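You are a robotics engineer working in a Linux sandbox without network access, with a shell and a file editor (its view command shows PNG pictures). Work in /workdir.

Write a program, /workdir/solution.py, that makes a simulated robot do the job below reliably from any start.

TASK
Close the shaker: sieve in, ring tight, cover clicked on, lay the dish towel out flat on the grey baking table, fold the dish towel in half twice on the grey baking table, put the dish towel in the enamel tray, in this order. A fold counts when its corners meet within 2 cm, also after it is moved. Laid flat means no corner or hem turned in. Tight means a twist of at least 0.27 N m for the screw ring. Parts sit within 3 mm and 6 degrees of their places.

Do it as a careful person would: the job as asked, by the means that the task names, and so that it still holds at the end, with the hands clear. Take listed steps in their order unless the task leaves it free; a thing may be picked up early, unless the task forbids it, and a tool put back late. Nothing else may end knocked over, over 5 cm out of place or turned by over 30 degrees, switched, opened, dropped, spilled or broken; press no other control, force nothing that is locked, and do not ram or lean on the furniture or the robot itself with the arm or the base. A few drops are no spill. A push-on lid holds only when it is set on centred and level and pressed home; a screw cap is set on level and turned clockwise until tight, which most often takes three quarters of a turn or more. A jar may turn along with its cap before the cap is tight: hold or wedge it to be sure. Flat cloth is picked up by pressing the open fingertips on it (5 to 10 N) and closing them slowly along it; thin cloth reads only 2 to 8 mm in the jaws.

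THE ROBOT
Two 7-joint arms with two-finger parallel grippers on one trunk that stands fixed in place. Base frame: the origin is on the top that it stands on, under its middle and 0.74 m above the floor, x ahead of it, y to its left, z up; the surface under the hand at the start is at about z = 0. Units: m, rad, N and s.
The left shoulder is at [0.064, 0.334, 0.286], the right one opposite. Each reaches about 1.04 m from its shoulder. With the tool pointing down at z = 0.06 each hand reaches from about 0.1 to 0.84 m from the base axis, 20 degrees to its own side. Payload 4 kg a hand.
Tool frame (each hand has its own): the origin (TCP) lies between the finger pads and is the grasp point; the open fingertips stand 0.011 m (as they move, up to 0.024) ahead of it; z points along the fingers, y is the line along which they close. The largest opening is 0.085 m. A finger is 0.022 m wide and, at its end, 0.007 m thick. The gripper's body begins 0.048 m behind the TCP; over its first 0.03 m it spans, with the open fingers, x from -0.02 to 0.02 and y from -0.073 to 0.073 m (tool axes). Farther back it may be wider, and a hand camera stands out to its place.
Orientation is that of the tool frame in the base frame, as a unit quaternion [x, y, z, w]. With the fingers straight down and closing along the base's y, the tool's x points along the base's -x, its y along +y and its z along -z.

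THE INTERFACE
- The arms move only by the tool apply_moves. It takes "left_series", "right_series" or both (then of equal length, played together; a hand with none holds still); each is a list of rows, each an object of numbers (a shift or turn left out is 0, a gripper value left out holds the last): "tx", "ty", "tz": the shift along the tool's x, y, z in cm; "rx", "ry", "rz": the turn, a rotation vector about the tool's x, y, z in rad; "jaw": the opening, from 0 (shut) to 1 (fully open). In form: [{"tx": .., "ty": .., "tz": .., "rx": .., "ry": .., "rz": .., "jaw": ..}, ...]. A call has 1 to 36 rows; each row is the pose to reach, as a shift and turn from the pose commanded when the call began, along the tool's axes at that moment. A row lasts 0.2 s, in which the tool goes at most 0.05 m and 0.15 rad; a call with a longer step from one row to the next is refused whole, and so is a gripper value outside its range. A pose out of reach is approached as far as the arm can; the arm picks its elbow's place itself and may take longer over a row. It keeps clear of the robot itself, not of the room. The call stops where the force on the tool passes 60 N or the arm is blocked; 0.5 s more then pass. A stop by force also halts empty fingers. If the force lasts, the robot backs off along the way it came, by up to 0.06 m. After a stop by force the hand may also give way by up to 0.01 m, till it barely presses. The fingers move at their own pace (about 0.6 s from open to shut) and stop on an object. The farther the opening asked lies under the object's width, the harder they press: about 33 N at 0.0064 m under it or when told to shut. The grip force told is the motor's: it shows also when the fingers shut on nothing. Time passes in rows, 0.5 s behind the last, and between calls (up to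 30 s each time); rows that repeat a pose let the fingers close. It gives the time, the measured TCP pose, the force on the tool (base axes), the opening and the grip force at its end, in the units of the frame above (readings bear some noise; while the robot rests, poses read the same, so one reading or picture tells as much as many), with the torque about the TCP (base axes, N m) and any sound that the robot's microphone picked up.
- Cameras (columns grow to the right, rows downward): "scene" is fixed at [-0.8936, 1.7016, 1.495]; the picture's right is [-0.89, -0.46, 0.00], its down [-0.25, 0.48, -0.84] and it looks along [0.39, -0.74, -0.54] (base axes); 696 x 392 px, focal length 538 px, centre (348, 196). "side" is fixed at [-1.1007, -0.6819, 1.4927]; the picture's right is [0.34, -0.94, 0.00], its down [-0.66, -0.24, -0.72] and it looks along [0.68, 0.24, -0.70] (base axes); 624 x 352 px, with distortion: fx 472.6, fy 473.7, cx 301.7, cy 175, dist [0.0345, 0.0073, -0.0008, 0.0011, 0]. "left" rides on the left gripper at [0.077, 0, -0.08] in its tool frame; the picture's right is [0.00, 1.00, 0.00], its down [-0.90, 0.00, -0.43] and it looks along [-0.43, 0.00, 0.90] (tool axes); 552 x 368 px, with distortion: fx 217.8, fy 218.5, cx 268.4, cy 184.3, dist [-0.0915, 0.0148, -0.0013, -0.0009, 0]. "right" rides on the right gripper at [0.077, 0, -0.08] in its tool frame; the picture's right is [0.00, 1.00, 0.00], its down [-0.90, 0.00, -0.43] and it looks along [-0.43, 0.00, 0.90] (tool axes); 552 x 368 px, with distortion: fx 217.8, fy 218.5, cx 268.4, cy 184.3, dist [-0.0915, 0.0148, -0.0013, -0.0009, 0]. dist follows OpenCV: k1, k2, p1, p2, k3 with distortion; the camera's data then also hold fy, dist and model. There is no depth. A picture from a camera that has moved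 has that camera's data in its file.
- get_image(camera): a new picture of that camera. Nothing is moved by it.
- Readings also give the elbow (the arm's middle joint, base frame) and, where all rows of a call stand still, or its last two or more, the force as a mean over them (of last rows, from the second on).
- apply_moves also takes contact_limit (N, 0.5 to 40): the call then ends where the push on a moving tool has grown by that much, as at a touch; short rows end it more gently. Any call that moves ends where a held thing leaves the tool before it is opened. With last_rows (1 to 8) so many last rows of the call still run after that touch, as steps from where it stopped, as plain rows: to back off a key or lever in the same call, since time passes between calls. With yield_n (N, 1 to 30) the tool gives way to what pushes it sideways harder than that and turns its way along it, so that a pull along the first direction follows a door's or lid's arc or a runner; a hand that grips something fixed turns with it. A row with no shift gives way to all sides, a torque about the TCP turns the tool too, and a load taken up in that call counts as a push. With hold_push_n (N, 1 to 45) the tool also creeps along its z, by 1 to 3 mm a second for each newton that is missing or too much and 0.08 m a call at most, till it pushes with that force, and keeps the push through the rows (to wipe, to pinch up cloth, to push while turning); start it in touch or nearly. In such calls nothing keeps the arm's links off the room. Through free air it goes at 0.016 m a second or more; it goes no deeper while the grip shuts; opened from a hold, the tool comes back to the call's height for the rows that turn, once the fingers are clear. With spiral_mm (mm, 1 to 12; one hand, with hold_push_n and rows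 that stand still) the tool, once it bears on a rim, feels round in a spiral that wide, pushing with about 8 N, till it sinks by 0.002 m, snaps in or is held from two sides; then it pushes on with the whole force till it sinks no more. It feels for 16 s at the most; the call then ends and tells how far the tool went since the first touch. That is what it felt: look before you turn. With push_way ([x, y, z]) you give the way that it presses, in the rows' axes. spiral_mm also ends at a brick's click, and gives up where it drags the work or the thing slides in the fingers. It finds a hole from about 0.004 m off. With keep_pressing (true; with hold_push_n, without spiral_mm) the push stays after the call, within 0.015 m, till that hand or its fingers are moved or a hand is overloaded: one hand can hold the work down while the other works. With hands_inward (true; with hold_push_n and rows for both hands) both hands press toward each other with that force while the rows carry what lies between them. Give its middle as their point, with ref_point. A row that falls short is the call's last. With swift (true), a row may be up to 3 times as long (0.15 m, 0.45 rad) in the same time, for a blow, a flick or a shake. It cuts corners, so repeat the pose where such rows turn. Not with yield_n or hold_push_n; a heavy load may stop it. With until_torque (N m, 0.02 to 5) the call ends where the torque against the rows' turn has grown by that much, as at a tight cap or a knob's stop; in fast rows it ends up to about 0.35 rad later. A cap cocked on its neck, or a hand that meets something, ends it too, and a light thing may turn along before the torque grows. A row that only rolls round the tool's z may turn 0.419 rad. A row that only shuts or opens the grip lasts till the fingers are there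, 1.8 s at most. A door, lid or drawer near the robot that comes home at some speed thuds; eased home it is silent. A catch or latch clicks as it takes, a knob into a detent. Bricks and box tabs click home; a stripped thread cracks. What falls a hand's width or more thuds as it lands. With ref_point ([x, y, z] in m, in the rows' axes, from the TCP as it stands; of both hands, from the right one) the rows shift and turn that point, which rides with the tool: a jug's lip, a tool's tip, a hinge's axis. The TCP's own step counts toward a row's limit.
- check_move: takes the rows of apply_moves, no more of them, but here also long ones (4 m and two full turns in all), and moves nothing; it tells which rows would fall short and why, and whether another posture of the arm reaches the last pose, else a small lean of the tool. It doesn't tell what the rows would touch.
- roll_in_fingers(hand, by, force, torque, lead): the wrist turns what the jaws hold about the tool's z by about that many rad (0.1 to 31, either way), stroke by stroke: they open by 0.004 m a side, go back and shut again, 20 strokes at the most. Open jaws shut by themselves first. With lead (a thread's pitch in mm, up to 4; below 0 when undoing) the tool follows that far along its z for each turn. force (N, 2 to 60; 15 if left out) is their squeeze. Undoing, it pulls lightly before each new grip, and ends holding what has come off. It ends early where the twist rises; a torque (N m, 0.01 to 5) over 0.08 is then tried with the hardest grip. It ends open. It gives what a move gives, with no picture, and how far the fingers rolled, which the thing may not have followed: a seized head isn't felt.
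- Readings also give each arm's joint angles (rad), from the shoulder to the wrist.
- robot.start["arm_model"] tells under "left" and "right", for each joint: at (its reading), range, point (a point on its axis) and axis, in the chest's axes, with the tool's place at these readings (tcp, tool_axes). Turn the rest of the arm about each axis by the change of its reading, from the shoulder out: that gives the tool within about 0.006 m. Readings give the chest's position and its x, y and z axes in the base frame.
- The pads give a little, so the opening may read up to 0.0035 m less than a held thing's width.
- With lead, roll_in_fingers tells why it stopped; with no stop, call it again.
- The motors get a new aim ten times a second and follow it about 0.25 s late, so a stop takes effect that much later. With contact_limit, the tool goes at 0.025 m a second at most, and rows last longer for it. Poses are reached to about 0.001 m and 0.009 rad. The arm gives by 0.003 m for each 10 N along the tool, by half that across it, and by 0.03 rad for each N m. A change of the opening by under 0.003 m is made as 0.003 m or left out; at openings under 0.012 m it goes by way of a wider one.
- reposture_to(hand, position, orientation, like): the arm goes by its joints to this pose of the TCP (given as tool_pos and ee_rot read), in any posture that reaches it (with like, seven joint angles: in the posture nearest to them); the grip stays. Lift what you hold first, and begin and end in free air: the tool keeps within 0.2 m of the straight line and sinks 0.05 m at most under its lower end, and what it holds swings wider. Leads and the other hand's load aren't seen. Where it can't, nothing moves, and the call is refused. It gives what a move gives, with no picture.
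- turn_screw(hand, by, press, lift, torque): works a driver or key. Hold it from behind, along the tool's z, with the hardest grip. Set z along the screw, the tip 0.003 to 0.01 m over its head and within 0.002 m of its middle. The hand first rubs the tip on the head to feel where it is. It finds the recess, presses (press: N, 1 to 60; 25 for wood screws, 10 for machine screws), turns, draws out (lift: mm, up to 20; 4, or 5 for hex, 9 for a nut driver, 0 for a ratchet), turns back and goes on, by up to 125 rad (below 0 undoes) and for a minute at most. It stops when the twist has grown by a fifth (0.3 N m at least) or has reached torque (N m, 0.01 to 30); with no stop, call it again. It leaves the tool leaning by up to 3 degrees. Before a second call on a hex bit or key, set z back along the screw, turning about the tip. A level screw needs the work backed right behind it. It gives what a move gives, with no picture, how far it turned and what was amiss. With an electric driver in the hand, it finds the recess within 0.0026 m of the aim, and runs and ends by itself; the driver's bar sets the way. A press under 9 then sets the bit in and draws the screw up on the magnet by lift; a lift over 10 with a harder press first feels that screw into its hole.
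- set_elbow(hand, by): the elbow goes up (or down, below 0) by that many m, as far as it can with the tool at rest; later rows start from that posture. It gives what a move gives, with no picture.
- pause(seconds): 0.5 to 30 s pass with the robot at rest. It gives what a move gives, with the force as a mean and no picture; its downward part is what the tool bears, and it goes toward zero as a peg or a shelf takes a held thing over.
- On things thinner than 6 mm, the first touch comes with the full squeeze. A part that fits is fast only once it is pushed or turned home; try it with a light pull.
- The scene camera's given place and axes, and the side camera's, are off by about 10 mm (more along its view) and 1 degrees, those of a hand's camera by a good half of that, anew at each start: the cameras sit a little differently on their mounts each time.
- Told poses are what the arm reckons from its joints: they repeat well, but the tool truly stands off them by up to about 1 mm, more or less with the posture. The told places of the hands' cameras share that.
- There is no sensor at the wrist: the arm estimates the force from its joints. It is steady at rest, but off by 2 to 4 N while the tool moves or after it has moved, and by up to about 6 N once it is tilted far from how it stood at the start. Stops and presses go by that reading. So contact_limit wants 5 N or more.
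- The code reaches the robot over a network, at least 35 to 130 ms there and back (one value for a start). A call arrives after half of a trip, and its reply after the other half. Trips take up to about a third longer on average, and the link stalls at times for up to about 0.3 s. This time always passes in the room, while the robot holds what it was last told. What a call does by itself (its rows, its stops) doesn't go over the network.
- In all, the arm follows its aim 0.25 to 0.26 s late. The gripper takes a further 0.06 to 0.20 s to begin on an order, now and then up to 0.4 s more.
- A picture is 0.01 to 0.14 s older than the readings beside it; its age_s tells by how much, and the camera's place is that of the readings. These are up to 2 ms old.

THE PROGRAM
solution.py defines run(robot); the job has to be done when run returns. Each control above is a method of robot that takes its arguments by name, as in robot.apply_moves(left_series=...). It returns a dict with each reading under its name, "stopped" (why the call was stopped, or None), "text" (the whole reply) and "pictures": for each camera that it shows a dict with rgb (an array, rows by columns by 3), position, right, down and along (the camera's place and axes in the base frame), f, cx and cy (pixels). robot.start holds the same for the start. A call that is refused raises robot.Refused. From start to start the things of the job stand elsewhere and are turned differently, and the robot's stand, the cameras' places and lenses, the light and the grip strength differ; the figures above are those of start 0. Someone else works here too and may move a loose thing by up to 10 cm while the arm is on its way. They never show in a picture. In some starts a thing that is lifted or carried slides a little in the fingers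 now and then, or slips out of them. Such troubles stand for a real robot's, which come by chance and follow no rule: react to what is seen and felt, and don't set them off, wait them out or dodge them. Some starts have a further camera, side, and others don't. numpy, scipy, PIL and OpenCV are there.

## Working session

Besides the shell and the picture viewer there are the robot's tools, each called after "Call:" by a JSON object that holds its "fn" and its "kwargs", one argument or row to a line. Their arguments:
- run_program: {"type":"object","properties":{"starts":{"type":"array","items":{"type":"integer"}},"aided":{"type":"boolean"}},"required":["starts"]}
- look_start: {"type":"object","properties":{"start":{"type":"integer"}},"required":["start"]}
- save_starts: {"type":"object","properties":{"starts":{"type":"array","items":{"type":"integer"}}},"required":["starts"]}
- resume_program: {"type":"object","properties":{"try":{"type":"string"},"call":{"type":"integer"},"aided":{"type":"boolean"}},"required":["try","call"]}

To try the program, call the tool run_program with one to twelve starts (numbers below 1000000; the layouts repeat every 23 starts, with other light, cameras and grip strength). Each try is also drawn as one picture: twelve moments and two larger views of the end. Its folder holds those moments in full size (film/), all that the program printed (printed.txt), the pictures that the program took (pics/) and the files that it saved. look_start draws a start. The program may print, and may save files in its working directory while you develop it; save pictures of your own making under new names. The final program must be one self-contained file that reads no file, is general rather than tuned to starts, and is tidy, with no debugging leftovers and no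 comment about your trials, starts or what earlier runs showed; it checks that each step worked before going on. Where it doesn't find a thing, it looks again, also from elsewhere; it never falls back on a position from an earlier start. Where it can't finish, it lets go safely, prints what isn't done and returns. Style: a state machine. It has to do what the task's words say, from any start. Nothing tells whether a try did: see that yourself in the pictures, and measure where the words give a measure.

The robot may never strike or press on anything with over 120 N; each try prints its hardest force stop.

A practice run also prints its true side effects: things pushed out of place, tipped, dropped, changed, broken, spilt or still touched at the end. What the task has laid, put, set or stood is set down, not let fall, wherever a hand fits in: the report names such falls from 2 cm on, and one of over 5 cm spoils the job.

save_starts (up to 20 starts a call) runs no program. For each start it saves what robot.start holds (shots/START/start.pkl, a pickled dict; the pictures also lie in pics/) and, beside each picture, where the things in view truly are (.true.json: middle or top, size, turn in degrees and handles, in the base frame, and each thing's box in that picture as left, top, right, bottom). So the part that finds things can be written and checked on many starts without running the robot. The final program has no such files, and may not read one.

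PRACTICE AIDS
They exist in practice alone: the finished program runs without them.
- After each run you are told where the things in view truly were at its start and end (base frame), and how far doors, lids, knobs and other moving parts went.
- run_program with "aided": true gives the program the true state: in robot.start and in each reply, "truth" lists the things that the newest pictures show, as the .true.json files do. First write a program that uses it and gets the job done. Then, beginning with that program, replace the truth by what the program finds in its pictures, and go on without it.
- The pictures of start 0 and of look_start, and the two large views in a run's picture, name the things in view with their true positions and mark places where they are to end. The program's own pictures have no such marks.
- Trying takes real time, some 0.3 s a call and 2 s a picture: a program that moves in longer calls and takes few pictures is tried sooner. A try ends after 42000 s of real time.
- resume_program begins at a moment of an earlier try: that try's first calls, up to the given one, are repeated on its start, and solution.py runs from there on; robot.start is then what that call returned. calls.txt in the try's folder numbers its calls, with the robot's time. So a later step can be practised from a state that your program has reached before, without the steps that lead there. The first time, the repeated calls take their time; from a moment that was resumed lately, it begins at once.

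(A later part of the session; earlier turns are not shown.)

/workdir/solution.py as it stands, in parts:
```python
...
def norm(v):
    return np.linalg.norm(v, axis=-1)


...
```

Call:
{"fn": "run_program", "kwargs": {
  "starts": [500,501,502,503,504,505,506,507,508,509,510,511]
}}

```text
start 500: the program ran to its end; ended at 604 s after 332 calls; force stops 0; side effects: none; picture: runs/147_start500/film.png
truly, at the start (base frame, m): sieve top middle [0.241, 0.22, 0.022], turned 167.0 degrees; screw ring middle [0.113, 0.213, 0.02], turned -166.0 degrees; dust cover middle [0.096, 0.129, 0.019], turned 103.0 degrees; dish towel middle [0.151, -0.221, 0.029], its own corners [[0.255, -0.288, 0.001], [0.116, -0.236, 0.001], [0.011, -0.237, 0.001], [0.252, -0.252, 0.048]], 16% lying open; grey baking table top [0.33, -0.23, 0.0], turned 90.0 degrees; towel tray top [0.177, -0.661, 0.004], turned -65.0 degrees; enamel tray middle [0.177, -0.661, 0.014], turned -65.0 degrees
truly, at the end (base frame, m): sieve top middle [0.197, 0.125, 0.101], turned 101.0 degrees; screw ring middle [0.197, 0.125, 0.094], turned 176.0 degrees; dust cover middle [0.197, 0.125, 0.108], turned 72.0 degrees; dish towel middle [0.175, -0.669, 0.008], its own corners [[0.237, -0.539, 0.013], [0.24, -0.547, 0.02], [0.243, -0.544, 0.006], [0.244, -0.544, 0.011]], 25% lying open; grey baking table top [0.33, -0.23, 0.0], turned 90.0 degrees; towel tray top [0.177, -0.661, 0.004], turned -65.0 degrees; enamel tray middle [0.177, -0.661, 0.014], turned -65.0 degrees; shaker can middle [0.197, 0.125, 0.055], turned -102.0 degrees
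ring, at 63 s: the ring is not where it lay
Done: sieve in, ring tight, cover clicked on, towel laid flat, first fold, second fold, towel in the tray

start 501: the program ran to its end; ended at 654 s after 371 calls; force stops 0; side effects: none; picture: runs/147_start501/film.png
truly, at the start (base frame, m): sieve top middle [0.242, 0.208, 0.022], turned -134.0 degrees; screw ring middle [0.008, 0.197, 0.018], turned 20.0 degrees; dust cover middle [0.1, 0.191, 0.019], turned 166.0 degrees; dish towel middle [0.236, -0.25, 0.028], its own corners [[0.321, -0.333, 0.001], [0.207, -0.238, 0.001], [0.109, -0.24, 0.001], [0.331, -0.29, 0.032]], 14% lying open; grey baking table top [0.33, -0.23, 0.0], turned 90.0 degrees; towel tray top [0.133, -0.56, 0.004], turned -91.0 degrees; shaker can middle [0.195, 0.125, 0.055], turned -90.0 degrees
truly, at the end (base frame, m): sieve top middle [0.195, 0.124, 0.1], turned 94.0 degrees; screw ring middle [0.196, 0.124, 0.094], turned 79.0 degrees; dust cover middle [0.196, 0.124, 0.108], turned 136.0 degrees; dish towel middle [0.137, -0.566, 0.007], its own corners [[0.257, -0.482, 0.007], [0.257, -0.485, 0.005], [0.252, -0.493, 0.016], [0.258, -0.485, 0.017]], 26% lying open; grey baking table top [0.33, -0.23, 0.0], turned 90.0 degrees; towel tray top [0.133, -0.56, 0.004], turned -91.0 degrees; enamel tray middle [0.133, -0.56, 0.014], turned -91.0 degrees; shaker can middle [0.196, 0.124, 0.055], turned -103.0 degrees
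truly, parts that move: pink mailer left inner wall turns from 90 (shut) to 0 (open) degrees: 0 at the start, 0 to 0 on the way, 0 at the end; pink mailer left outer wall turns from 90 (shut) to 0 (open) degrees: 0 at the start, 0 to 0 on the way, 0 at the end; pink mailer left front ear turns from 90 (shut) to 0 (open) degrees: -0 at the start, -0 to -0 on the way, -0 at the end; pink mailer right outer wall turns from 90 (shut) to 0 (open) degrees: -0 at the start, -0 to -0 on the way, -0 at the end; pink mailer right back ear turns from 90 (shut) to 0 (open) degrees: 0 at the start, 0 to 0 on the way, 0 at the end; pink mailer right inner wall turns from 90 (shut) to 0 (open) degrees: 0 at the start, 0 to 0 on the way, 0 at the end; pink mailer back wall turns from 90 (shut) to 0 (open) degrees: -0 at the start, -0 to -0 on the way, -0 at the end; pink mailer right front ear turns from 90 (shut) to 0 (open) degrees: -0 at the start, -0 to -0 on the way, -0 at the end
ring, at 68 s: the ring is not where it lay
Done: sieve in, ring tight, cover clicked on, towel laid flat, first fold, second fold, towel in the tray

start 502: the program ran to its end; ended at 1523 s after 852 calls; force stops 0; side effects: none; picture: runs/147_start502/film.png
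truly, at the start (base frame, m): sieve top middle [0.217, 0.224, 0.022], turned -157.0 degrees; screw ring middle [0.032, 0.219, 0.02], turned 65.0 degrees; dust cover middle [0.122, 0.115, 0.019], turned -5.0 degrees; dish towel middle [0.122, -0.193, 0.03], its own corners [[0.192, -0.29, 0.001], [0.091, -0.173, 0.001], [-0.004, -0.155, 0.001], [0.176, -0.261, 0.035]], 14% lying open; grey baking table top [0.33, -0.23, 0.0], turned 90.0 degrees; towel tray top [0.115, -0.653, 0.004], turned -89.0 degrees; shaker can middle [0.195, 0.125, 0.055], turned -90.0 degrees
truly, at the end (base frame, m): sieve top middle [0.195, 0.124, 0.1], turned 71.0 degrees; screw ring middle [0.195, 0.124, 0.094], turned -163.0 degrees; dust cover middle [0.195, 0.124, 0.109], turned -20.0 degrees; dish towel middle [0.113, -0.671, 0.008], its own corners [[0.227, -0.582, 0.005], [0.222, -0.582, 0.011], [0.224, -0.581, 0.013], [0.224, -0.596, 0.022]], 25% lying open; grey baking table top [0.33, -0.23, 0.0], turned 90.0 degrees; towel tray top [0.115, -0.653, 0.004], turned -89.0 degrees; enamel tray middle [0.115, -0.653, 0.014], turned -89.0 degrees; shaker can middle [0.195, 0.124, 0.055], turned -102.0 degrees
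truly, parts that move: pink mailer left inner wall turns from 90 (shut) to 0 (open) degrees: 0 at the start, 0 to 0 on the way, 0 at the end; pink mailer left front ear turns from 90 (shut) to 0 (open) degrees: -0 at the start, -0 to -0 on the way, -0 at the end; pink mailer left outer wall turns from 90 (shut) to 0 (open) degrees: 0 at the start, 0 to 0 on the way, 0 at the end; pink mailer front wall turns from 90 (shut) to 0 (open) degrees: 0 at the start, 0 to 0 on the way, 0 at the end; pink mailer right front ear turns from 90 (shut) to 0 (open) degrees: -0 at the start, -0 to -0 on the way, -0 at the end; pink mailer right outer wall turns from 90 (shut) to 0 (open) degrees: -0 at the start, -0 to -0 on the way, -0 at the end; pink mailer right inner wall turns from 90 (shut) to 0 (open) degrees: 0 at the start, 0 to 0 on the way, 0 at the end
spread, at 329 s: the left fingers did not get the right layers (12.0 mm)
inspect tray, at 636 s: a hem lies rolled or pleated
spread, at 739 s: the left fingers did not get the right layers (0.0 mm)
inspect quarter, at 939 s: the corners lie 27 mm apart
crease, at 1304 s: the towel's edge is not in view
Done: sieve in, ring tight, cover clicked on, towel laid flat, first fold, second fold, towel in the tray

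start 503: the program ran to its end; ended at 661 s after 348 calls; force stops 0; side effects: none; picture: runs/147_start503/film.png
truly, at the start (base frame, m): sieve top middle [0.19, 0.212, 0.022], turned -90.0 degrees; screw ring middle [0.034, 0.197, 0.02], turned 20.0 degrees; dust cover middle [0.263, 0.199, 0.016], turned 64.0 degrees; dish towel middle [0.23, -0.211, 0.029], its own corners [[0.331, -0.274, 0.001], [0.193, -0.222, 0.001], [0.074, -0.234, 0.001], [0.334, -0.224, 0.05]], 16% lying open; grey baking table top [0.33, -0.23, 0.0], turned 90.0 degrees; towel tray top [0.138, -0.641, 0.004], turned -85.0 degrees; shaker can middle [0.195, 0.125, 0.055], turned -90.0 degrees
truly, at the end (base frame, m): sieve top middle [0.194, 0.125, 0.1], turned 115.0 degrees; screw ring middle [0.195, 0.125, 0.094], turned 158.0 degrees; dust cover middle [0.195, 0.125, 0.108], turned 32.0 degrees; dish towel middle [0.144, -0.656, 0.008], its own corners [[0.26, -0.568, 0.007], [0.26, -0.576, 0.005], [0.259, -0.579, 0.016], [0.264, -0.569, 0.011]], 26% lying open; grey baking table top [0.33, -0.23, 0.0], turned 90.0 degrees; towel tray top [0.138, -0.641, 0.004], turned -85.0 degrees; enamel tray middle [0.138, -0.641, 0.014], turned -85.0 degrees; shaker can middle [0.195, 0.125, 0.055], turned -95.0 degrees
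truly, parts that move: pink mailer left inner wall turns from 90 (shut) to 0 (open) degrees: 0 at the start, 0 to 0 on the way, 0 at the end; pink mailer left outer wall turns from 90 (shut) to 0 (open) degrees: 0 at the start, 0 to 0 on the way, 0 at the end; pink mailer left front ear turns from 90 (shut) to 0 (open) degrees: -0 at the start, -0 to -0 on the way, -0 at the end; pink mailer left back ear turns from 90 (shut) to 0 (open) degrees: 0 at the start, 0 to 0 on the way, 0 at the end; pink mailer left lid wing turns from 90 (shut) to 0 (open) degrees: 0 at the start, 0 to 0 on the way, 0 at the end
cover, at 175 s: the cover is not where it lay
Done: sieve in, ring tight, cover clicked on, towel laid flat, first fold, second fold, towel in the tray

start 504: the program ran to its end; ended at 603 s after 354 calls; force stops 0; side effects: none; picture: runs/147_start504/film.png
truly, at the start (base frame, m): sieve top middle [0.265, 0.21, 0.018], turned 12.0 degrees; screw ring middle [0.094, 0.227, 0.02], turned -133.0 degrees; dust cover middle [0.1, 0.054, 0.016], turned -85.0 degrees; dish towel middle [0.18, -0.188, 0.027], its own corners [[0.28, -0.267, 0.001], [0.147, -0.192, 0.001], [0.008, -0.181, 0.008], [0.271, -0.231, 0.032]], 16% lying open; grey baking table top [0.33, -0.23, 0.0], turned 90.0 degrees; towel tray top [0.182, -0.64, 0.004], turned -63.0 degrees; enamel tray middle [0.182, -0.64, 0.014], turned -63.0 degrees
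truly, at the end (base frame, m): sieve top middle [0.197, 0.126, 0.101], turned -62.0 degrees; screw ring middle [0.197, 0.126, 0.094], turned 2.0 degrees; dust cover middle [0.197, 0.126, 0.108], turned 166.0 degrees; dish towel middle [0.192, -0.639, 0.008], its own corners [[0.264, -0.513, 0.007], [0.263, -0.516, 0.005], [0.26, -0.519, 0.018], [0.263, -0.51, 0.018]], 26% lying open; grey baking table top [0.33, -0.23, 0.0], turned 90.0 degrees; towel tray top [0.182, -0.64, 0.004], turned -63.0 degrees; enamel tray middle [0.182, -0.64, 0.014], turned -63.0 degrees; shaker can middle [0.197, 0.126, 0.055], turned -103.0 degrees
truly, parts that move: pink mailer left inner wall turns from 90 (shut) to 0 (open) degrees: 0 at the start, 0 to 0 on the way, 0 at the end; pink mailer left front ear turns from 90 (shut) to 0 (open) degrees: -0 at the start, -0 to -0 on the way, -0 at the end; pink mailer front wall turns from 90 (shut) to 0 (open) degrees: 0 at the start, 0 to 0 on the way, 0 at the end; pink mailer back wall turns from 90 (shut) to 0 (open) degrees: -0 at the start, -0 to -0 on the way, -0 at the end; pink mailer left outer wall turns from 90 (shut) to 0 (open) degrees: 0 at the start, 0 to 0 on the way, 0 at the end; pink mailer left back ear turns from 90 (shut) to 0 (open) degrees: 0 at the start, 0 to 0 on the way, 0 at the end; pink mailer lid turns from 90 (shut) to 0 (open) degrees: -0 at the start, -0 to -0 on the way, -0 at the end; pink mailer left lid wing turns from 90 (shut) to 0 (open) degrees: 0 at the start, 0 to 0 on the way, 0 at the end
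sieve, at 45 s: the sieve is not where it lay
Done: sieve in, ring tight, cover clicked on, towel laid flat, first fold, second fold, towel in the tray

start 505: the program ran to its end; ended at 611 s after 325 calls; force stops 0; side effects: none; picture: runs/147_start505/film.png
truly, at the start (base frame, m): sieve top middle [0.19, 0.212, 0.022], turned -90.0 degrees; dust cover middle [0.117, 0.101, 0.019], turned 173.0 degrees; dish towel middle [0.222, -0.136, 0.025], its own corners [[0.293, -0.248, 0.001], [0.181, -0.148, 0.001], [0.095, -0.137, 0.011], [0.311, -0.155, 0.047]], 19% lying open; grey baking table top [0.33, -0.23, 0.0], turned 90.0 degrees; towel tray top [0.166, -0.661, 0.004], turned -90.0 degrees
truly, at the end (base frame, m): sieve top middle [0.197, 0.124, 0.1], turned 107.0 degrees; screw ring middle [0.197, 0.124, 0.094], turned 7.0 degrees; dust cover middle [0.197, 0.124, 0.109], turned 144.0 degrees; dish towel middle [0.186, -0.672, 0.007], its own corners [[0.306, -0.601, 0.012], [0.306, -0.591, 0.008], [0.308, -0.591, 0.006], [0.31, -0.598, 0.005]], 26% lying open; grey baking table top [0.33, -0.23, 0.0], turned 90.0 degrees; towel tray top [0.166, -0.661, 0.004], turned -90.0 degrees; enamel tray middle [0.166, -0.661, 0.014], turned -90.0 degrees; shaker can middle [0.197, 0.124, 0.055], turned -103.0 degrees
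truly, parts that move: pink mailer left inner wall turns from 90 (shut) to 0 (open) degrees: 0 at the start, 0 to 0 on the way, 0 at the end; pink mailer left front ear turns from 90 (shut) to 0 (open) degrees: -0 at the start, -0 to -0 on the way, -0 at the end; pink mailer left outer wall turns from 90 (shut) to 0 (open) degrees: 0 at the start, 0 to 0 on the way, 0 at the end; pink mailer front wall turns from 90 (shut) to 0 (open) degrees: 0 at the start, 0 to 0 on the way, 0 at the end; pink mailer left back ear turns from 90 (shut) to 0 (open) degrees: 0 at the start, 0 to 0 on the way, 0 at the end; pink mailer right back ear turns from 90 (shut) to 0 (open) degrees: 0 at the start, 0 to 0 on the way, 0 at the end; pink mailer right lid wing turns from 90 (shut) to 0 (open) degrees: 0 at the start, 0 to 0 on the way, 0 at the end; pink mailer right inner wall turns from 90 (shut) to 0 (open) degrees: 0 at the start, 0 to 0 on the way, 0 at the end
Done: sieve in, ring tight, cover clicked on, towel laid flat, first fold, second fold, towel in the tray

start 506: the program ran to its end; ended at 2680 s after 1552 calls; force stops 0; side effects: none; picture: runs/147_start506/film.png
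truly, at the start (base frame, m): sieve top middle [0.218, 0.227, 0.022], turned -108.0 degrees; screw ring middle [0.04, 0.197, 0.02], turned 28.0 degrees; dust cover middle [0.08, 0.115, 0.019], turned -90.0 degrees; dish towel middle [0.241, -0.214, 0.027], its own corners [[0.339, -0.291, 0.001], [0.203, -0.223, 0.001], [0.115, -0.237, 0.003], [0.339, -0.244, 0.043]], 16% lying open; grey baking table top [0.33, -0.23, 0.0], turned 90.0 degrees; towel tray top [0.156, -0.574, 0.004], turned -103.0 degrees; enamel tray middle [0.156, -0.574, 0.014], turned -103.0 degrees
truly, at the end (base frame, m): sieve top middle [0.196, 0.125, 0.101], turned 119.0 degrees; screw ring middle [0.196, 0.125, 0.094], turned 164.0 degrees; dust cover middle [0.196, 0.125, 0.108], turned -121.0 degrees; dish towel middle [0.16, -0.572, 0.009], its own corners [[0.278, -0.496, 0.021], [0.279, -0.512, 0.031], [0.287, -0.511, 0.012], [0.28, -0.498, 0.012]], 25% lying open; grey baking table top [0.33, -0.23, 0.0], turned 90.0 degrees; towel tray top [0.156, -0.574, 0.004], turned -103.0 degrees; enamel tray middle [0.156, -0.574, 0.014], turned -103.0 degrees; shaker can middle [0.196, 0.125, 0.055], turned -102.0 degrees
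truly, parts that move: pink mailer left inner wall turns from 90 (shut) to 0 (open) degrees: 0 at the start, 0 to 0 on the way, 0 at the end; pink mailer left outer wall turns from 90 (shut) to 0 (open) degrees: 0 at the start, 0 to 0 on the way, 0 at the end; pink mailer left front ear turns from 90 (shut) to 0 (open) degrees: -0 at the start, -0 to -0 on the way, -0 at the end; pink mailer right outer wall turns from 90 (shut) to 0 (open) degrees: -0 at the start, -0 to -0 on the way, -0 at the end; pink mailer right front ear turns from 90 (shut) to 0 (open) degrees: -0 at the start, -0 to -0 on the way, -0 at the end; pink mailer front wall turns from 90 (shut) to 0 (open) degrees: 0 at the start, 0 to 0 on the way, 0 at the end; pink mailer right inner wall turns from 90 (shut) to 0 (open) degrees: 0 at the start, 0 to 0 on the way, 0 at the end
inspect quarter, at 702 s: the corners lie 18 mm apart
inspect tray, at 1172 s: a hem lies rolled or pleated
inspect half, at 1556 s: the corners lie 21 mm apart
smooth, at 2243 s: the towel's corner is not in view
spread, at 2381 s: the left fingers did not get the right layers (0.0 mm)
inspect tray, at 2678 s: a hem lies rolled or pleated
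Not done: towel laid flat, first fold, second fold, towel in the tray

start 507: the program ran to its end; ended at 532 s after 289 calls; force stops 0; side effects: none; picture: runs/147_start507/film.png
truly, at the start (base frame, m): sieve top middle [0.254, 0.226, 0.022], turned 124.0 degrees; screw ring middle [0.042, 0.196, 0.02], turned 75.0 degrees; dust cover middle [0.105, 0.069, 0.019], turned 72.0 degrees; dish towel middle [0.198, -0.257, 0.027], its own corners [[0.27, -0.358, 0.001], [0.169, -0.237, 0.001], [0.075, -0.198, 0.001], [0.274, -0.304, 0.048]], 15% lying open; grey baking table top [0.33, -0.23, 0.0], turned 90.0 degrees; towel tray top [0.174, -0.555, 0.004], turned -91.0 degrees; enamel tray middle [0.174, -0.555, 0.014], turned -91.0 degrees
truly, at the end (base frame, m): sieve top middle [0.197, 0.126, 0.101], turned 81.0 degrees; screw ring middle [0.197, 0.125, 0.094], turned -148.0 degrees; dust cover middle [0.197, 0.125, 0.109], turned 42.0 degrees; dish towel middle [0.195, -0.566, 0.007], its own corners [[0.326, -0.501, 0.015], [0.326, -0.503, 0.005], [0.314, -0.508, 0.015], [0.324, -0.499, 0.021]], 26% lying open; grey baking table top [0.33, -0.23, 0.0], turned 90.0 degrees; towel tray top [0.174, -0.555, 0.004], turned -91.0 degrees; enamel tray middle [0.174, -0.555, 0.014], turned -91.0 degrees; shaker can middle [0.197, 0.125, 0.055], turned -102.0 degrees
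truly, parts that move: pink mailer left inner wall turns from 90 (shut) to 0 (open) degrees: 0 at the start, 0 to 0 on the way, 0 at the end; pink mailer left outer wall turns from 90 (shut) to 0 (open) degrees: 0 at the start, 0 to 0 on the way, 0 at the end; pink mailer front wall turns from 90 (shut) to 0 (open) degrees: 0 at the start, 0 to 0 on the way, 0 at the end; pink mailer lid turns from 90 (shut) to 0 (open) degrees: -0 at the start, -0 to -0 on the way, -0 at the end; pink mailer left back ear turns from 90 (shut) to 0 (open) degrees: 0 at the start, 0 to 0 on the way, 0 at the end; pink mailer left lid wing turns from 90 (shut) to 0 (open) degrees: 0 at the start, 0 to 0 on the way, 0 at the end
Done: sieve in, ring tight, cover clicked on, towel laid flat, first fold, second fold, towel in the tray

start 508: the program ran to its end; ended at 2610 s after 1578 calls; force stops 0; side effects: none; picture: runs/147_start508/film.png
truly, at the start (base frame, m): sieve top middle [0.165, 0.235, 0.022], turned -178.0 degrees; screw ring middle [0.239, 0.202, 0.02], turned -97.0 degrees; dust cover middle [0.033, 0.177, 0.019], turned 113.0 degrees; dish towel middle [0.242, -0.225, 0.029], its own corners [[0.319, -0.31, 0.001], [0.211, -0.21, 0.001], [0.09, -0.17, 0.001], [0.323, -0.282, 0.038]], 16% lying open; grey baking table top [0.33, -0.23, 0.0], turned 90.0 degrees; towel tray top [0.171, -0.57, 0.004], turned -112.0 degrees
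truly, at the end (base frame, m): sieve top middle [0.197, 0.127, 0.101], turned 144.0 degrees; screw ring middle [0.197, 0.128, 0.094], turned -54.0 degrees; dust cover middle [0.197, 0.128, 0.108], turned 83.0 degrees; dish towel middle [0.456, -0.082, 0.001], its own corners [[0.628, -0.328, 0.001], [0.624, 0.166, 0.001], [0.284, 0.157, 0.001], [0.301, -0.311, 0.016]], 99% lying open; grey baking table top [0.33, -0.23, 0.0], turned 90.0 degrees; towel tray top [0.171, -0.57, 0.004], turned -112.0 degrees; shaker can middle [0.197, 0.128, 0.055], turned -102.0 degrees; small drying board middle [0.135, 0.162, 0.006], turned -89.0 degrees; enamel tray middle [0.171, -0.57, 0.014], turned -112.0 degrees; pink mailer right outer wall middle [0.315, -0.355, -0.356], turned to -0.0 degrees (shut 90.0, open 0.0); pink mailer middle [0.315, -0.21, -0.356], turned -90.0 degrees; pink mailer back wall middle [0.418, -0.21, -0.356], turned to -0.0 degrees (shut 90.0, open 0.0); pink mailer front wall middle [0.212, -0.21, -0.356], turned to 0.0 degrees (shut 90.0, open 0.0); pink mailer right inner wall middle [0.315, -0.434, -0.356], turned to 0.0 degrees (shut 90.0, open 0.0)
truly, parts that move: pink mailer left inner wall turns from 90 (shut) to 0 (open) degrees: 0 at the start, 0 to 0 on the way, 0 at the end; pink mailer left front ear turns from 90 (shut) to 0 (open) degrees: -0 at the start, -0 to -0 on the way, -0 at the end; pink mailer back wall turns from 90 (shut) to 0 (open) degrees: -0 at the start, -0 to -0 on the way, -0 at the end; pink mailer right outer wall turns from 90 (shut) to 0 (open) degrees: -0 at the start, -0 to -0 on the way, -0 at the end; pink mailer front wall turns from 90 (shut) to 0 (open) degrees: 0 at the start, 0 to 0 on the way, 0 at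 the end; pink mailer right inner wall turns from 90 (shut) to 0 (open) degrees: 0 at the start, 0 to 0 on the way, 0 at the end; pink mailer right lid wing turns from 90 (shut) to 0 (open) degrees: 0 at the start, 0 to 0 on the way, 0 at the end; pink mailer lid turns from 90 (shut) to 0 (open) degrees: -0 at the start, -0 to -0 on the way, -0 at the end
inspect quarter, at 562 s: the corners lie 21 mm apart
inspect half, at 891 s: a hem lies rolled or pleated
inspect half, at 1226 s: the corners lie 26 mm apart
inspect half, at 1991 s: the corners lie 27 mm apart
smooth, at 2161 s: the towel's corner is not in view
Not done: towel laid flat, first fold, second fold, towel in the tray

start 509: the program ran to its end; ended at 949 s after 517 calls; force stops 0; side effects: none; picture: runs/147_start509/film.png
truly, at the start (base frame, m): sieve top middle [0.226, 0.212, 0.022], turned 130.0 degrees; screw ring middle [0.041, 0.22, 0.02], turned -144.0 degrees; dust cover middle [0.112, 0.088, 0.019], turned 70.0 degrees; dish towel middle [0.156, -0.186, 0.025], its own corners [[0.227, -0.292, 0.001], [0.125, -0.169, 0.001], [0.03, -0.14, 0.003], [0.232, -0.243, 0.026]], 15% lying open; grey baking table top [0.33, -0.23, 0.0], turned 90.0 degrees; towel tray top [0.129, -0.594, 0.004], turned -90.0 degrees; enamel tray middle [0.129, -0.594, 0.014], turned -90.0 degrees; shaker can middle [0.195, 0.125, 0.055], turned -90.0 degrees
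truly, at the end (base frame, m): sieve top middle [0.195, 0.124, 0.1], turned -4.0 degrees; screw ring middle [0.196, 0.124, 0.094], turned -13.0 degrees; dust cover middle [0.196, 0.124, 0.109], turned 40.0 degrees; dish towel middle [0.145, -0.6, 0.008], its own corners [[0.27, -0.531, 0.006], [0.267, -0.529, 0.005], [0.261, -0.531, 0.024], [0.265, -0.514, 0.015]], 26% lying open; grey baking table top [0.33, -0.23, 0.0], turned 90.0 degrees; towel tray top [0.129, -0.594, 0.004], turned -90.0 degrees; enamel tray middle [0.129, -0.594, 0.014], turned -90.0 degrees; shaker can middle [0.196, 0.124, 0.055], turned -103.0 degrees
inspect quarter, at 518 s: a hem lies rolled or pleated
Done: sieve in, ring tight, cover clicked on, towel laid flat, first fold, second fold, towel in the tray

start 510: the program ran to its end; ended at 2540 s after 1452 calls; force stops 0; side effects: none; picture: runs/147_start510/film.png
truly, at the start (base frame, m): sieve top middle [0.263, 0.23, 0.018], turned -85.0 degrees; screw ring middle [0.047, 0.229, 0.02], turned -90.0 degrees; dust cover middle [0.08, 0.115, 0.019], turned -90.0 degrees; dish towel middle [0.194, -0.237, 0.025], its own corners [[0.267, -0.345, 0.001], [0.157, -0.23, 0.001], [0.082, -0.209, 0.013], [0.257, -0.311, 0.041]], 16% lying open; grey baking table top [0.33, -0.23, 0.0], turned 90.0 degrees; towel tray top [0.133, -0.55, 0.004], turned -100.0 degrees
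truly, at the end (base frame, m): screw ring middle [0.196, 0.124, 0.094], turned 36.0 degrees; dust cover middle [0.196, 0.124, 0.108], turned -120.0 degrees; dish towel middle [0.128, -0.545, 0.008], its own corners [[0.252, -0.468, 0.005], [0.248, -0.464, 0.007], [0.242, -0.463, 0.008], [0.238, -0.474, 0.024]], 25% lying open; grey baking table top [0.33, -0.23, 0.0], turned 90.0 degrees; towel tray top [0.133, -0.55, 0.004], turned -100.0 degrees; enamel tray middle [0.133, -0.55, 0.014], turned -100.0 degrees; shaker can middle [0.196, 0.124, 0.055], turned -103.0 degrees
truly, parts that move: pink mailer left inner wall turns from 90 (shut) to 0 (open) degrees: 0 at the start, 0 to 0 on the way, 0 at the end; pink mailer left front ear turns from 90 (shut) to 0 (open) degrees: -0 at the start, -0 to -0 on the way, -0 at the end; pink mailer left outer wall turns from 90 (shut) to 0 (open) degrees: 0 at the start, 0 to 0 on the way, 0 at the end; pink mailer right outer wall turns from 90 (shut) to 0 (open) degrees: -0 at the start, -0 to -0 on the way, -0 at the end; pink mailer right front ear turns from 90 (shut) to 0 (open) degrees: -0 at the start, -0 to -0 on the way, -0 at the end; pink mailer right inner wall turns from 90 (shut) to 0 (open) degrees: 0 at the start, 0 to 0 on the way, 0 at the end; pink mailer front wall turns from 90 (shut) to 0 (open) degrees: 0 at the start, 0 to 0 on the way, 0 at the end; pink mailer right back ear turns from 90 (shut) to 0 (open) degrees: 0 at the start, 0 to 0 on the way, 0 at the end
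sieve, at 45 s: the sieve is not where it lay
inspect half, at 510 s: a hem lies rolled or pleated
inspect quarter, at 1022 s: a hem lies rolled or pleated
second fold, at 1406 s: the left hand would come too near something
inspect quarter, at 1872 s: a hem lies rolled or pleated
inspect half, at 2160 s: the corners lie 24 mm apart
Done: sieve in, ring tight, cover clicked on, towel laid flat, first fold, second fold, towel in the tray

start 511: the program ran to its end; ended at 579 s after 320 calls; force stops 0; side effects: none; picture: runs/147_start511/film.png
truly, at the start (base frame, m): sieve top middle [0.208, 0.229, 0.022], turned 171.0 degrees; screw ring middle [0.08, 0.208, 0.02], turned -90.0 degrees; dust cover middle [0.061, 0.131, 0.019], turned 2.0 degrees; dish towel middle [0.148, -0.19, 0.028], its own corners [[0.232, -0.289, 0.001], [0.114, -0.183, 0.001], [0.006, -0.162, 0.001], [0.242, -0.234, 0.043]], 16% lying open; grey baking table top [0.33, -0.23, 0.0], turned 90.0 degrees; towel tray top [0.142, -0.667, 0.004], turned -102.0 degrees; shaker can middle [0.195, 0.125, 0.055], turned -90.0 degrees
truly, at the end (base frame, m): sieve top middle [0.192, 0.126, 0.101], turned 156.0 degrees; screw ring middle [0.192, 0.126, 0.094], turned 37.0 degrees; dust cover middle [0.192, 0.126, 0.108], turned -29.0 degrees; dish towel middle [0.15, -0.669, 0.007], its own corners [[0.28, -0.605, 0.006], [0.279, -0.612, 0.005], [0.279, -0.614, 0.016], [0.281, -0.607, 0.015]], 26% lying open; grey baking table top [0.33, -0.23, 0.0], turned 90.0 degrees; towel tray top [0.142, -0.667, 0.004], turned -102.0 degrees; enamel tray middle [0.142, -0.667, 0.014], turned -102.0 degrees; shaker can middle [0.192, 0.126, 0.055], turned -103.0 degrees
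Done: sieve in, ring tight, cover clicked on, towel laid flat, first fold, second fold, towel in the tray
```

```bash
cd /workdir; cat > dev/endgap.py <<'EOF'
import numpy as np
C={500:[[0.237,-0.539,0.013],[0.24,-0.547,0.02],[0.243,-0.544,0.006],[0.244,-0.544,0.011]],
501:[[0.257,-0.482,0.007],[0.257,-0.485,0.005],[0.252,-0.493,0.016],[0.258,-0.485,0.017]],
502:[[0.227,-0.582,0.005],[0.222,-0.582,0.011],[0.224,-0.581,0.013],[0.224,-0.596,0.022]],
503:[[0.26,-0.568,0.007],[0.26,-0.576,0.005],[0.259,-0.579,0.016],[0.264,-0.569,0.011]],
504:[[0.264,-0.513,0.007],[0.263,-0.516,0.005],[0.26,-0.519,0.018],[0.263,-0.51,0.018]],
505:[[0.306,-0.601,0.012],[0.306,-0.591,0.008],[0.308,-0.591,0.006],[0.31,-0.598,0.005]],
506:[[0.278,-0.496,0.021],[0.279,-0.512,0.031],[0.287,-0.511,0.012],[0.28,-0.498,0.012]],
507:[[0.326,-0.501,0.015],[0.326,-0.503,0.005],[0.314,-0.508,0.015],[0.324,-0.499,0.021]],
509:[[0.27,-0.531,0.006],[0.267,-0.529,0.005],[0.261,-0.531,0.024],[0.265,-0.514,0.015]],
510:[[0.252,-0.468,0.005],[0.248,-0.464,0.007],[0.242,-0.463,0.008],[0.238,-0.474,0.024]],
511:[[0.28,-0.605,0.006],[0.279,-0.612,0.005],[0.279,-0.614,0.016],[0.281,-0.607,0.015]]}
for k,c in C.items():
    c=np.array(c); d=c[:,None]-c
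    print(k,'3D %.1f'%(1000*np.linalg.norm(d,axis=-1).max()),'level %.1f'%(1000*np.linalg.norm(d[...,:2],axis=-1).max()),'top z',c[:,2].max())
EOF
python3 dev/endgap.py; cmp solution.py /tmp/final_147.py && echo same; for d in runs/147_*; do echo $d $(stat -c '%y' $d/printed.txt | cut -c12-19) $(stat -c '%w' $d | cut -c12-19) $(ls $d/pics | wc -l); done; ls runs/147_start502 runs/147_start502/film; ls runs/147_start502/pics | tail -6
```

```text
500 3D 14.6 level 8.6 top z 0.02
501 3D 15.1 level 12.1 top z 0.017
502 3D 22.2 level 15.0 top z 0.022
503 3D 14.2 level 11.2 top z 0.016
504 3D 14.3 level 9.5 top z 0.018
505 3D 11.8 level 10.2 top z 0.012
506 3D 23.6 level 17.5 top z 0.031
507 3D 16.6 level 13.9 top z 0.021
509 3D 20.1 level 17.7 top z 0.024
510 3D 24.4 level 15.2 top z 0.024
511 3D 13.5 level 9.1 top z 0.016
same
runs/147_start500 05:31:24 05:09:23 144
runs/147_start501 05:33:39 05:09:25 158
runs/147_start502 06:07:28 05:09:36 422
runs/147_start503 05:33:16 05:09:25 154
runs/147_start504 05:29:58 05:09:38 146
runs/147_start505 05:30:46 05:09:37 144
runs/147_start506 06:54:04 05:09:39 788
runs/147_start507 05:28:29 05:09:39 134
runs/147_start508 06:53:36 05:09:25 778
runs/147_start509 05:45:25 05:09:38 250
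runs/147_start510 06:54:36 05:09:25 656
runs/147_start511 05:30:04 05:09:25 150
runs/147_start502:
calls.txt
film
film.png
pics
printed.txt
solution.py

runs/147_start502/film:
00_0s.png
01_48s.png
02_84s.png
03_183s.png
04_270s.png
05_381s.png
06_526s.png
07_722s.png
08_991s.png
09_1159s.png
10_1356s.png
11_1523s.png
895_left.json
895_left.png
905_right.json
905_right.png
907_right.json
907_right.png
```

```bash
cd /workdir; fs=""; for s in 500 501 502 503 504 505 506 507 509 510 511; do fs="$fs $(ls runs/147_start$s/pics/*_right.png | sort -t/ -k4 -n | tail -1)"; done; python3 - $fs <<'EOF'
import sys,cv2,numpy as np
ims=[]
for f in sys.argv[1:]:
    im=cv2.imread(f)[64:304,148:388]; im=cv2.resize(im,None,fx=1.5,fy=1.5,interpolation=cv2.INTER_CUBIC)
    cv2.putText(im,f.split('start')[1][:3],(5,25),0,0.8,(255,0,0),2); ims.append(im)
ims.append(0*ims[0])
cv2.imwrite('v/end147.png',np.vstack([np.hstack(ims[i:i+4]) for i in (0,4,8)]))
EOF
for d in runs/145_* runs/143_*; do awk -v d=$d '/STATE second fold/{p=1; print d} /STATE (inspect|untangle|take out) call/{p=0} p&&/GAPS|STAGGER/{print "   " substr($0,1,120)}' $d/log.txt | grep -v "hover\|lifted\|shut\|landed"; done | cut -c1-125 | head -130
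```

```text
runs/145_start420
   GAPS stroked (295 200 2) (296 197 1) (307 211 15) (297 212 10) 01:3 32:11 03:14 12:22 02:20 13:17 0.27
   GAPS stretched (293 200 2) (294 196 1) (304 211 12) (295 212 9) 01:4 32:9 03:14 12:21 02:18 13:17 0.27
   GAPS survey (293 200 2) (294 196 1) (304 211 12) (295 212 9) 01:4 32:9 03:14 12:21 02:18 13:17 0.27
   STAGGER left 9 [[303, 213], [295, 210], [295, 210]] [295, 208, 0] [[1.0, 0.01, 0.0], [0.01, -1.0, 0.0]] match 0.96 pale 
   GAPS towed (236 -547 7) (237 -549 5) (247 -556 15) (245 -547 12) 01:3 32:9 03:10 12:15 02:16 13:10 0.25
   GAPS survey (236 -547 7) (237 -549 5) (247 -556 15) (245 -547 12) 01:3 32:9 03:10 12:15 02:16 13:10 0.26
   STAGGER right 9 [[248, -556], [244, -548], [244, -548]] [246, -547, 0] [[0.267, -0.964, 0.0], [-0.949, -0.315, 0.0]] mat
runs/145_start421
   GAPS stroked (296 213 7) (297 213 1) (307 199 23) (291 195 16) 01:6 32:17 03:20 12:27 02:23 13:24 0.27
   GAPS stretched (290 209 7) (290 209 1) (296 197 23) (284 182 14) 01:6 32:21 03:28 12:25 02:20 13:30 0.25
   GAPS survey (290 209 9) (291 209 1) (346 186 7) (284 158 15) 01:8 32:68 03:51 12:59 02:60 13:53 0.27
   GAPS survey (290 209 9) (291 209 1) (346 186 7) (284 158 15) 01:8 32:68 03:51 12:59 02:60 13:53 0.27
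runs/145_start423
   GAPS stroked (317 229 11) (327 215 30) (315 221 1) (324 230 6) 01:25 32:13 03:8 12:31 02:12 13:28 0.26
   GAPS stretched (316 231 7) (319 220 18) (315 224 1) (325 232 9) 01:15 32:15 03:9 12:17 02:9 13:16 0.26
   GAPS survey (316 231 7) (319 220 18) (315 224 1) (325 232 9) 01:15 32:15 03:9 12:17 02:9 13:16 0.26
   STAGGER left 11 [[318, 224], [322, 230], [315, 222]] [313, 232, 0] [[0.989, -0.147, 0.0], [-0.118, -0.993, 0.0]] match 0
   GAPS towed (253 -533 12) (242 -545 20) (257 -535 5) (261 -539 15) 01:18 32:11 03:10 12:23 02:8 13:20 0.25
   GAPS survey (253 -533 12) (242 -545 20) (257 -535 5) (261 -539 15) 01:18 32:11 03:10 12:23 02:8 13:20 0.26
   STAGGER right 17 [[243, -543], [259, -540], [254, -536]] [255, -530, 0] [[0.303, -0.953, 0.0], [-0.942, -0.336, 0.0]] ma
runs/145_start424
   GAPS stroked (301 222 4) (332 202 27) (311 216 1) (310 215 2) 01:43 32:1 03:11 12:36 02:12 13:35 0.26
   GAPS stretched (300 221 4) (312 211 25) (310 215 1) (309 214 2) 01:26 32:1 03:11 12:24 02:12 13:23 0.27
   GAPS survey (300 221 4) (312 211 25) (310 215 1) (309 214 2) 01:26 32:1 03:11 12:24 02:12 13:23 0.27
   STAGGER left 10 [[303, 214], [305, 218], [300, 210]] [304, 215, 0] [[0.999, -0.044, 0.0], [-0.059, -0.998, 0.0]] match 0
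runs/145_start426
   GAPS stroked (307 212 3) (313 210 1) (313 216 9) (306 220 9) 01:6 32:8 03:10 12:10 02:9 13:14 0.26
   GAPS stretched (306 212 3) (312 211 1) (312 217 8) (306 220 8) 01:6 32:6 03:9 12:9 02:9 13:12 0.27
   GAPS survey (306 212 3) (312 211 1) (312 217 8) (306 220 8) 01:6 32:6 03:9 12:9 02:9 13:12 0.27
   STAGGER left 8 [[312, 219], [305, 219], [304, 218]] [306, 214, 0] [[1.0, -0.014, 0.0], [-0.001, -1.0, 0.0]] match 0.96 p
   GAPS towed (237 -553 7) (240 -560 7) (229 -562 12) (237 -552 13) 01:7 32:12 03:6 12:12 02:13 13:10 0.25
   GAPS survey (237 -553 7) (240 -560 7) (229 -561 12) (237 -552 12) 01:7 32:12 03:5 12:12 02:12 13:9 0.26
   STAGGER right 13 [[233, -564], [238, -553], [238, -553]] [237, -555, 0] [[0.103, -0.995, 0.0], [-0.994, -0.107, 0.0]] ma
runs/145_start427
   GAPS stroked (284 190 18) (300 192 23) (282 189 1) (284 189 10) 01:16 32:9 03:8 12:28 02:17 13:20 0.26
   GAPS stretched (281 192 13) (291 195 13) (282 190 1) (282 190 10) 01:10 32:9 03:3 12:15 02:12 13:10 0.26
   GAPS survey (281 192 13) (291 195 13) (282 190 1) (282 190 10) 01:10 32:9 03:3 12:15 02:12 13:10 0.26
   STAGGER left 13 [[287, 196], [291, 195], [281, 186]] [283, 191, 0] [[1.0, 0.016, 0.0], [0.008, -1.0, 0.0]] match 0.94 pa
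   GAPS towed (275 -518 13) (282 -528 16) (281 -519 5) (278 -519 12) 01:12 32:7 03:3 12:14 02:10 13:10 0.24
   GAPS survey (275 -518 14) (282 -528 16) (281 -519 5) (278 -519 13) 01:12 32:8 03:3 12:14 02:10 13:10 0.25
   STAGGER right 6 [[283, -525], [280, -521], [280, -521]] [277, -519, 0] [[0.203, -0.979, 0.0], [-0.974, -0.226, 0.0]] mat
runs/145_start431
   GAPS stroked (304 224 3) (308 219 1) (315 205 15) (303 218 16) 01:6 32:17 03:14 12:21 02:25 13:15 0.26
   GAPS stretched (305 229 3) (308 224 1) (308 218 10) (301 221 12) 01:6 32:7 03:12 12:10 02:13 13:13 0.26
   GAPS survey (305 229 3) (308 224 1) (308 218 10) (301 221 12) 01:6 32:7 03:12 12:10 02:13 13:13 0.26
   STAGGER left 13 [[309, 217], [309, 226], [300, 218]] [302, 225, 0] [[0.998, -0.055, 0.0], [-0.053, -0.999, 0.0]] match 0
   GAPS towed (237 -516 10) (239 -519 5) (221 -532 14) (223 -522 20) 01:6 32:11 03:18 12:23 02:22 13:22 0.26
   GAPS survey (237 -515 10) (239 -519 5) (221 -532 14) (223 -522 20) 01:6 32:11 03:18 12:23 02:23 13:22 0.27
   STAGGER right 20 [[224, -534], [242, -523], [230, -523]] [235, -514, 0] [[0.477, -0.879, 0.0], [-0.839, -0.544, 0.0]] ma
runs/143_start200
   GAPS stroked (301 194 2) (302 192 1) (330 193 29) (281 191 5) 01:2 32:54 03:20 12:39 02:39 13:21 0.27
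   GAPS stretched (299 195 2) (301 194 1) (308 198 25) (279 193 5) 01:2 32:35 03:20 12:25 02:24 13:22 0.27
   GAPS survey (300 195 2) (301 194 1) (308 198 25) (279 193 5) 01:1 32:35 03:21 12:25 02:24 13:22 0.27
   STAGGER left 32 [[301, 167], [282, 192], [281, 192]] [287, 193, 0] [[0.999, 0.038, 0.0], [0.058, -0.998, 0.0]] match 0.9
   GAPS towed (271 -554 6) (273 -556 5) (270 -559 22) (260 -535 5) 01:3 32:31 03:21 12:17 02:16 13:24 0.26
   GAPS survey (271 -554 6) (273 -556 5) (270 -559 22) (260 -535 5) 01:3 32:31 03:21 12:17 02:16 13:24 0.27
   STAGGER right 24 [[273, -557], [260, -537], [260, -537]] [264, -539, 0] [[0.309, -0.951, 0.0], [-0.923, -0.384, 0.0]] ma
runs/143_start201
   GAPS stroked (301 245 5) (297 242 8) (305 248 27) (335 230 31) 01:5 32:35 03:45 12:21 02:22 13:46 0.26
   GAPS stretched (299 245 1) (294 246 1) (298 252 15) (307 245 23) 01:5 32:13 03:23 12:15 02:15 13:25 0.26
   GAPS survey (299 245 1) (294 246 1) (298 252 15) (307 245 23) 01:5 32:13 03:23 12:15 02:15 13:25 0.26
   STAGGER left 8 [[300, 246], [298, 250], [294, 243]] [296, 249, 0] [[0.998, -0.061, 0.0], [-0.069, -0.998, 0.0]] match 0.
   GAPS towed (223 -530 8) (218 -526 8) (220 -528 22) (221 -546 30) 01:6 32:19 03:27 12:14 02:14 13:29 0.24
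   GAPS survey (223 -530 8) (218 -526 8) (220 -528 22) (221 -546 30) 01:6 32:19 03:27 12:14 02:14 13:29 0.26
   STAGGER right 11 [[221, -538], [218, -527], [218, -527]] [222, -525, 0] [[0.546, -0.838, 0.0], [-0.828, -0.561, 0.0]] ma
runs/143_start203
   GAPS stroked (284 219 21) (287 205 14) (286 211 4) (289 215 13) 01:15 32:10 03:10 12:11 02:18 13:10 0.26
   GAPS stretched (285 222 20) (289 209 13) (288 213 3) (290 217 12) 01:15 32:10 03:10 12:10 02:19 13:8 0.27
   GAPS survey (285 222 20) (289 209 13) (288 213 3) (290 217 12) 01:15 32:10 03:10 12:10 02:19 13:8 0.27
   STAGGER left 9 [[287, 212], [285, 221], [285, 221]] [282, 220, 0] [[1.0, 0.027, 0.0], [0.043, -0.999, 0.0]] match 0.94 p
   GAPS towed (229 -569 20) (218 -575 16) (230 -573 8) (230 -574 15) 01:13 32:7 03:7 12:14 02:12 13:12 0.25
   GAPS survey (231 -569 20) (220 -575 15) (231 -573 8) (232 -574 15) 01:13 32:7 03:7 12:13 02:12 13:12 0.26
   STAGGER right 13 [[225, -574], [234, -576], [223, -569]] [232, -569, 0] [[0.045, -0.999, 0.0], [-0.999, -0.05, 0.0]] mat
runs/143_start206
   GAPS stroked (314 200 4) (310 196 1) (329 201 15) (312 205 14) 01:6 32:17 03:11 12:24 02:18 13:15 0.27
   GAPS stretched (314 198 3) (309 194 1) (315 200 12) (311 202 13) 01:6 32:4 03:11 12:13 02:9 13:14 0.27
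   GAPS survey (314 198 3) (309 194 1) (315 200 12) (311 202 13) 01:6 32:4 03:11 12:13 02:9 13:14 0.27
   STAGGER left 6 [[315, 199], [311, 200], [309, 198]] [304, 193, 0] [[0.999, 0.032, 0.0], [0.018, -1.0, 0.0]] match 0.95 p
   GAPS towed (314 -614 7) (314 -613 5) (313 -618 15) (313 -612 17) 01:2 32:6 03:10 12:11 02:9 13:12 0.25
   GAPS survey (314 -614 7) (314 -613 5) (313 -619 15) (313 -612 17) 01:2 32:7 03:10 12:11 02:9 13:12 0.26
   STAGGER right 8 [[316, -621], [316, -614], [316, -613]] [315, -611, 0] [[-0.13, -0.992, 0.0], [-0.997, 0.075, 0.0]] matc
runs/143_start207
   GAPS stroked (308 208 25) (318 198 23) (305 204 3) (308 206 13) 01:14 32:10 03:12 12:24 02:22 13:16 0.25
   GAPS stretched (300 208 21) (308 202 17) (301 203 2) (304 204 13) 01:10 32:11 03:9 12:16 02:19 13:5 0.26
   GAPS survey (300 208 21) (308 202 17) (301 203 2) (304 204 13) 01:10 32:11 03:9 12:16 02:19 13:5 0.26
   STAGGER left 5 [[302, 206], [305, 208], [300, 206]] [295, 208, 0] [[1.0, -0.0, 0.0], [0.029, -1.0, 0.0]] match 0.90 pale
   GAPS towed (283 -514 23) (275 -524 22) (286 -517 6) (284 -517 16) 01:12 32:10 03:7 12:20 02:17 13:12 0.25
   GAPS survey (284 -514 24) (276 -524 22) (286 -517 6) (284 -517 17) 01:12 32:11 03:7 12:20 02:18 13:11 0.25
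   STAGGER right 12 [[282, -520], [285, -518], [275, -511]] [288, -513, 0] [[-0.173, -0.985, 0.0], [-0.988, 0.152, 0.0]] ma
runs/143_start211
   GAPS stroked (302 209 9) (301 204 1) (311 209 16) (303 210 20) 01:9 32:9 03:11 12:18 02:11 13:20 0.26
   GAPS stretched (303 211 8) (302 205 1) (311 214 12) (303 212 18) 01:9 32:10 03:10 12:16 02:9 13:18 0.26
   GAPS survey (303 211 8) (302 205 1) (311 214 12) (303 212 18) 01:9 32:10 03:10 12:16 02:9 13:18 0.26
   STAGGER left 12 [[312, 217], [304, 210], [303, 210]] [302, 215, 0] [[0.999, -0.05, 0.0], [-0.027, -1.0, 0.0]] match 0.96
   GAPS towed (258 -467 16) (259 -469 5) (240 -475 16) (245 -469 26) 01:11 32:12 03:16 12:22 02:19 13:25 0.25
   GAPS survey (259 -467 16) (259 -469 5) (241 -475 16) (245 -469 26) 01:11 32:12 03:17 12:21 02:19 13:25 0.26
   STAGGER right 13 [[245, -476], [259, -476], [250, -469]] [257, -461, 0] [[-0.051, -0.999, 0.0], [-1.0, 0.011, 0.0]] matc
```

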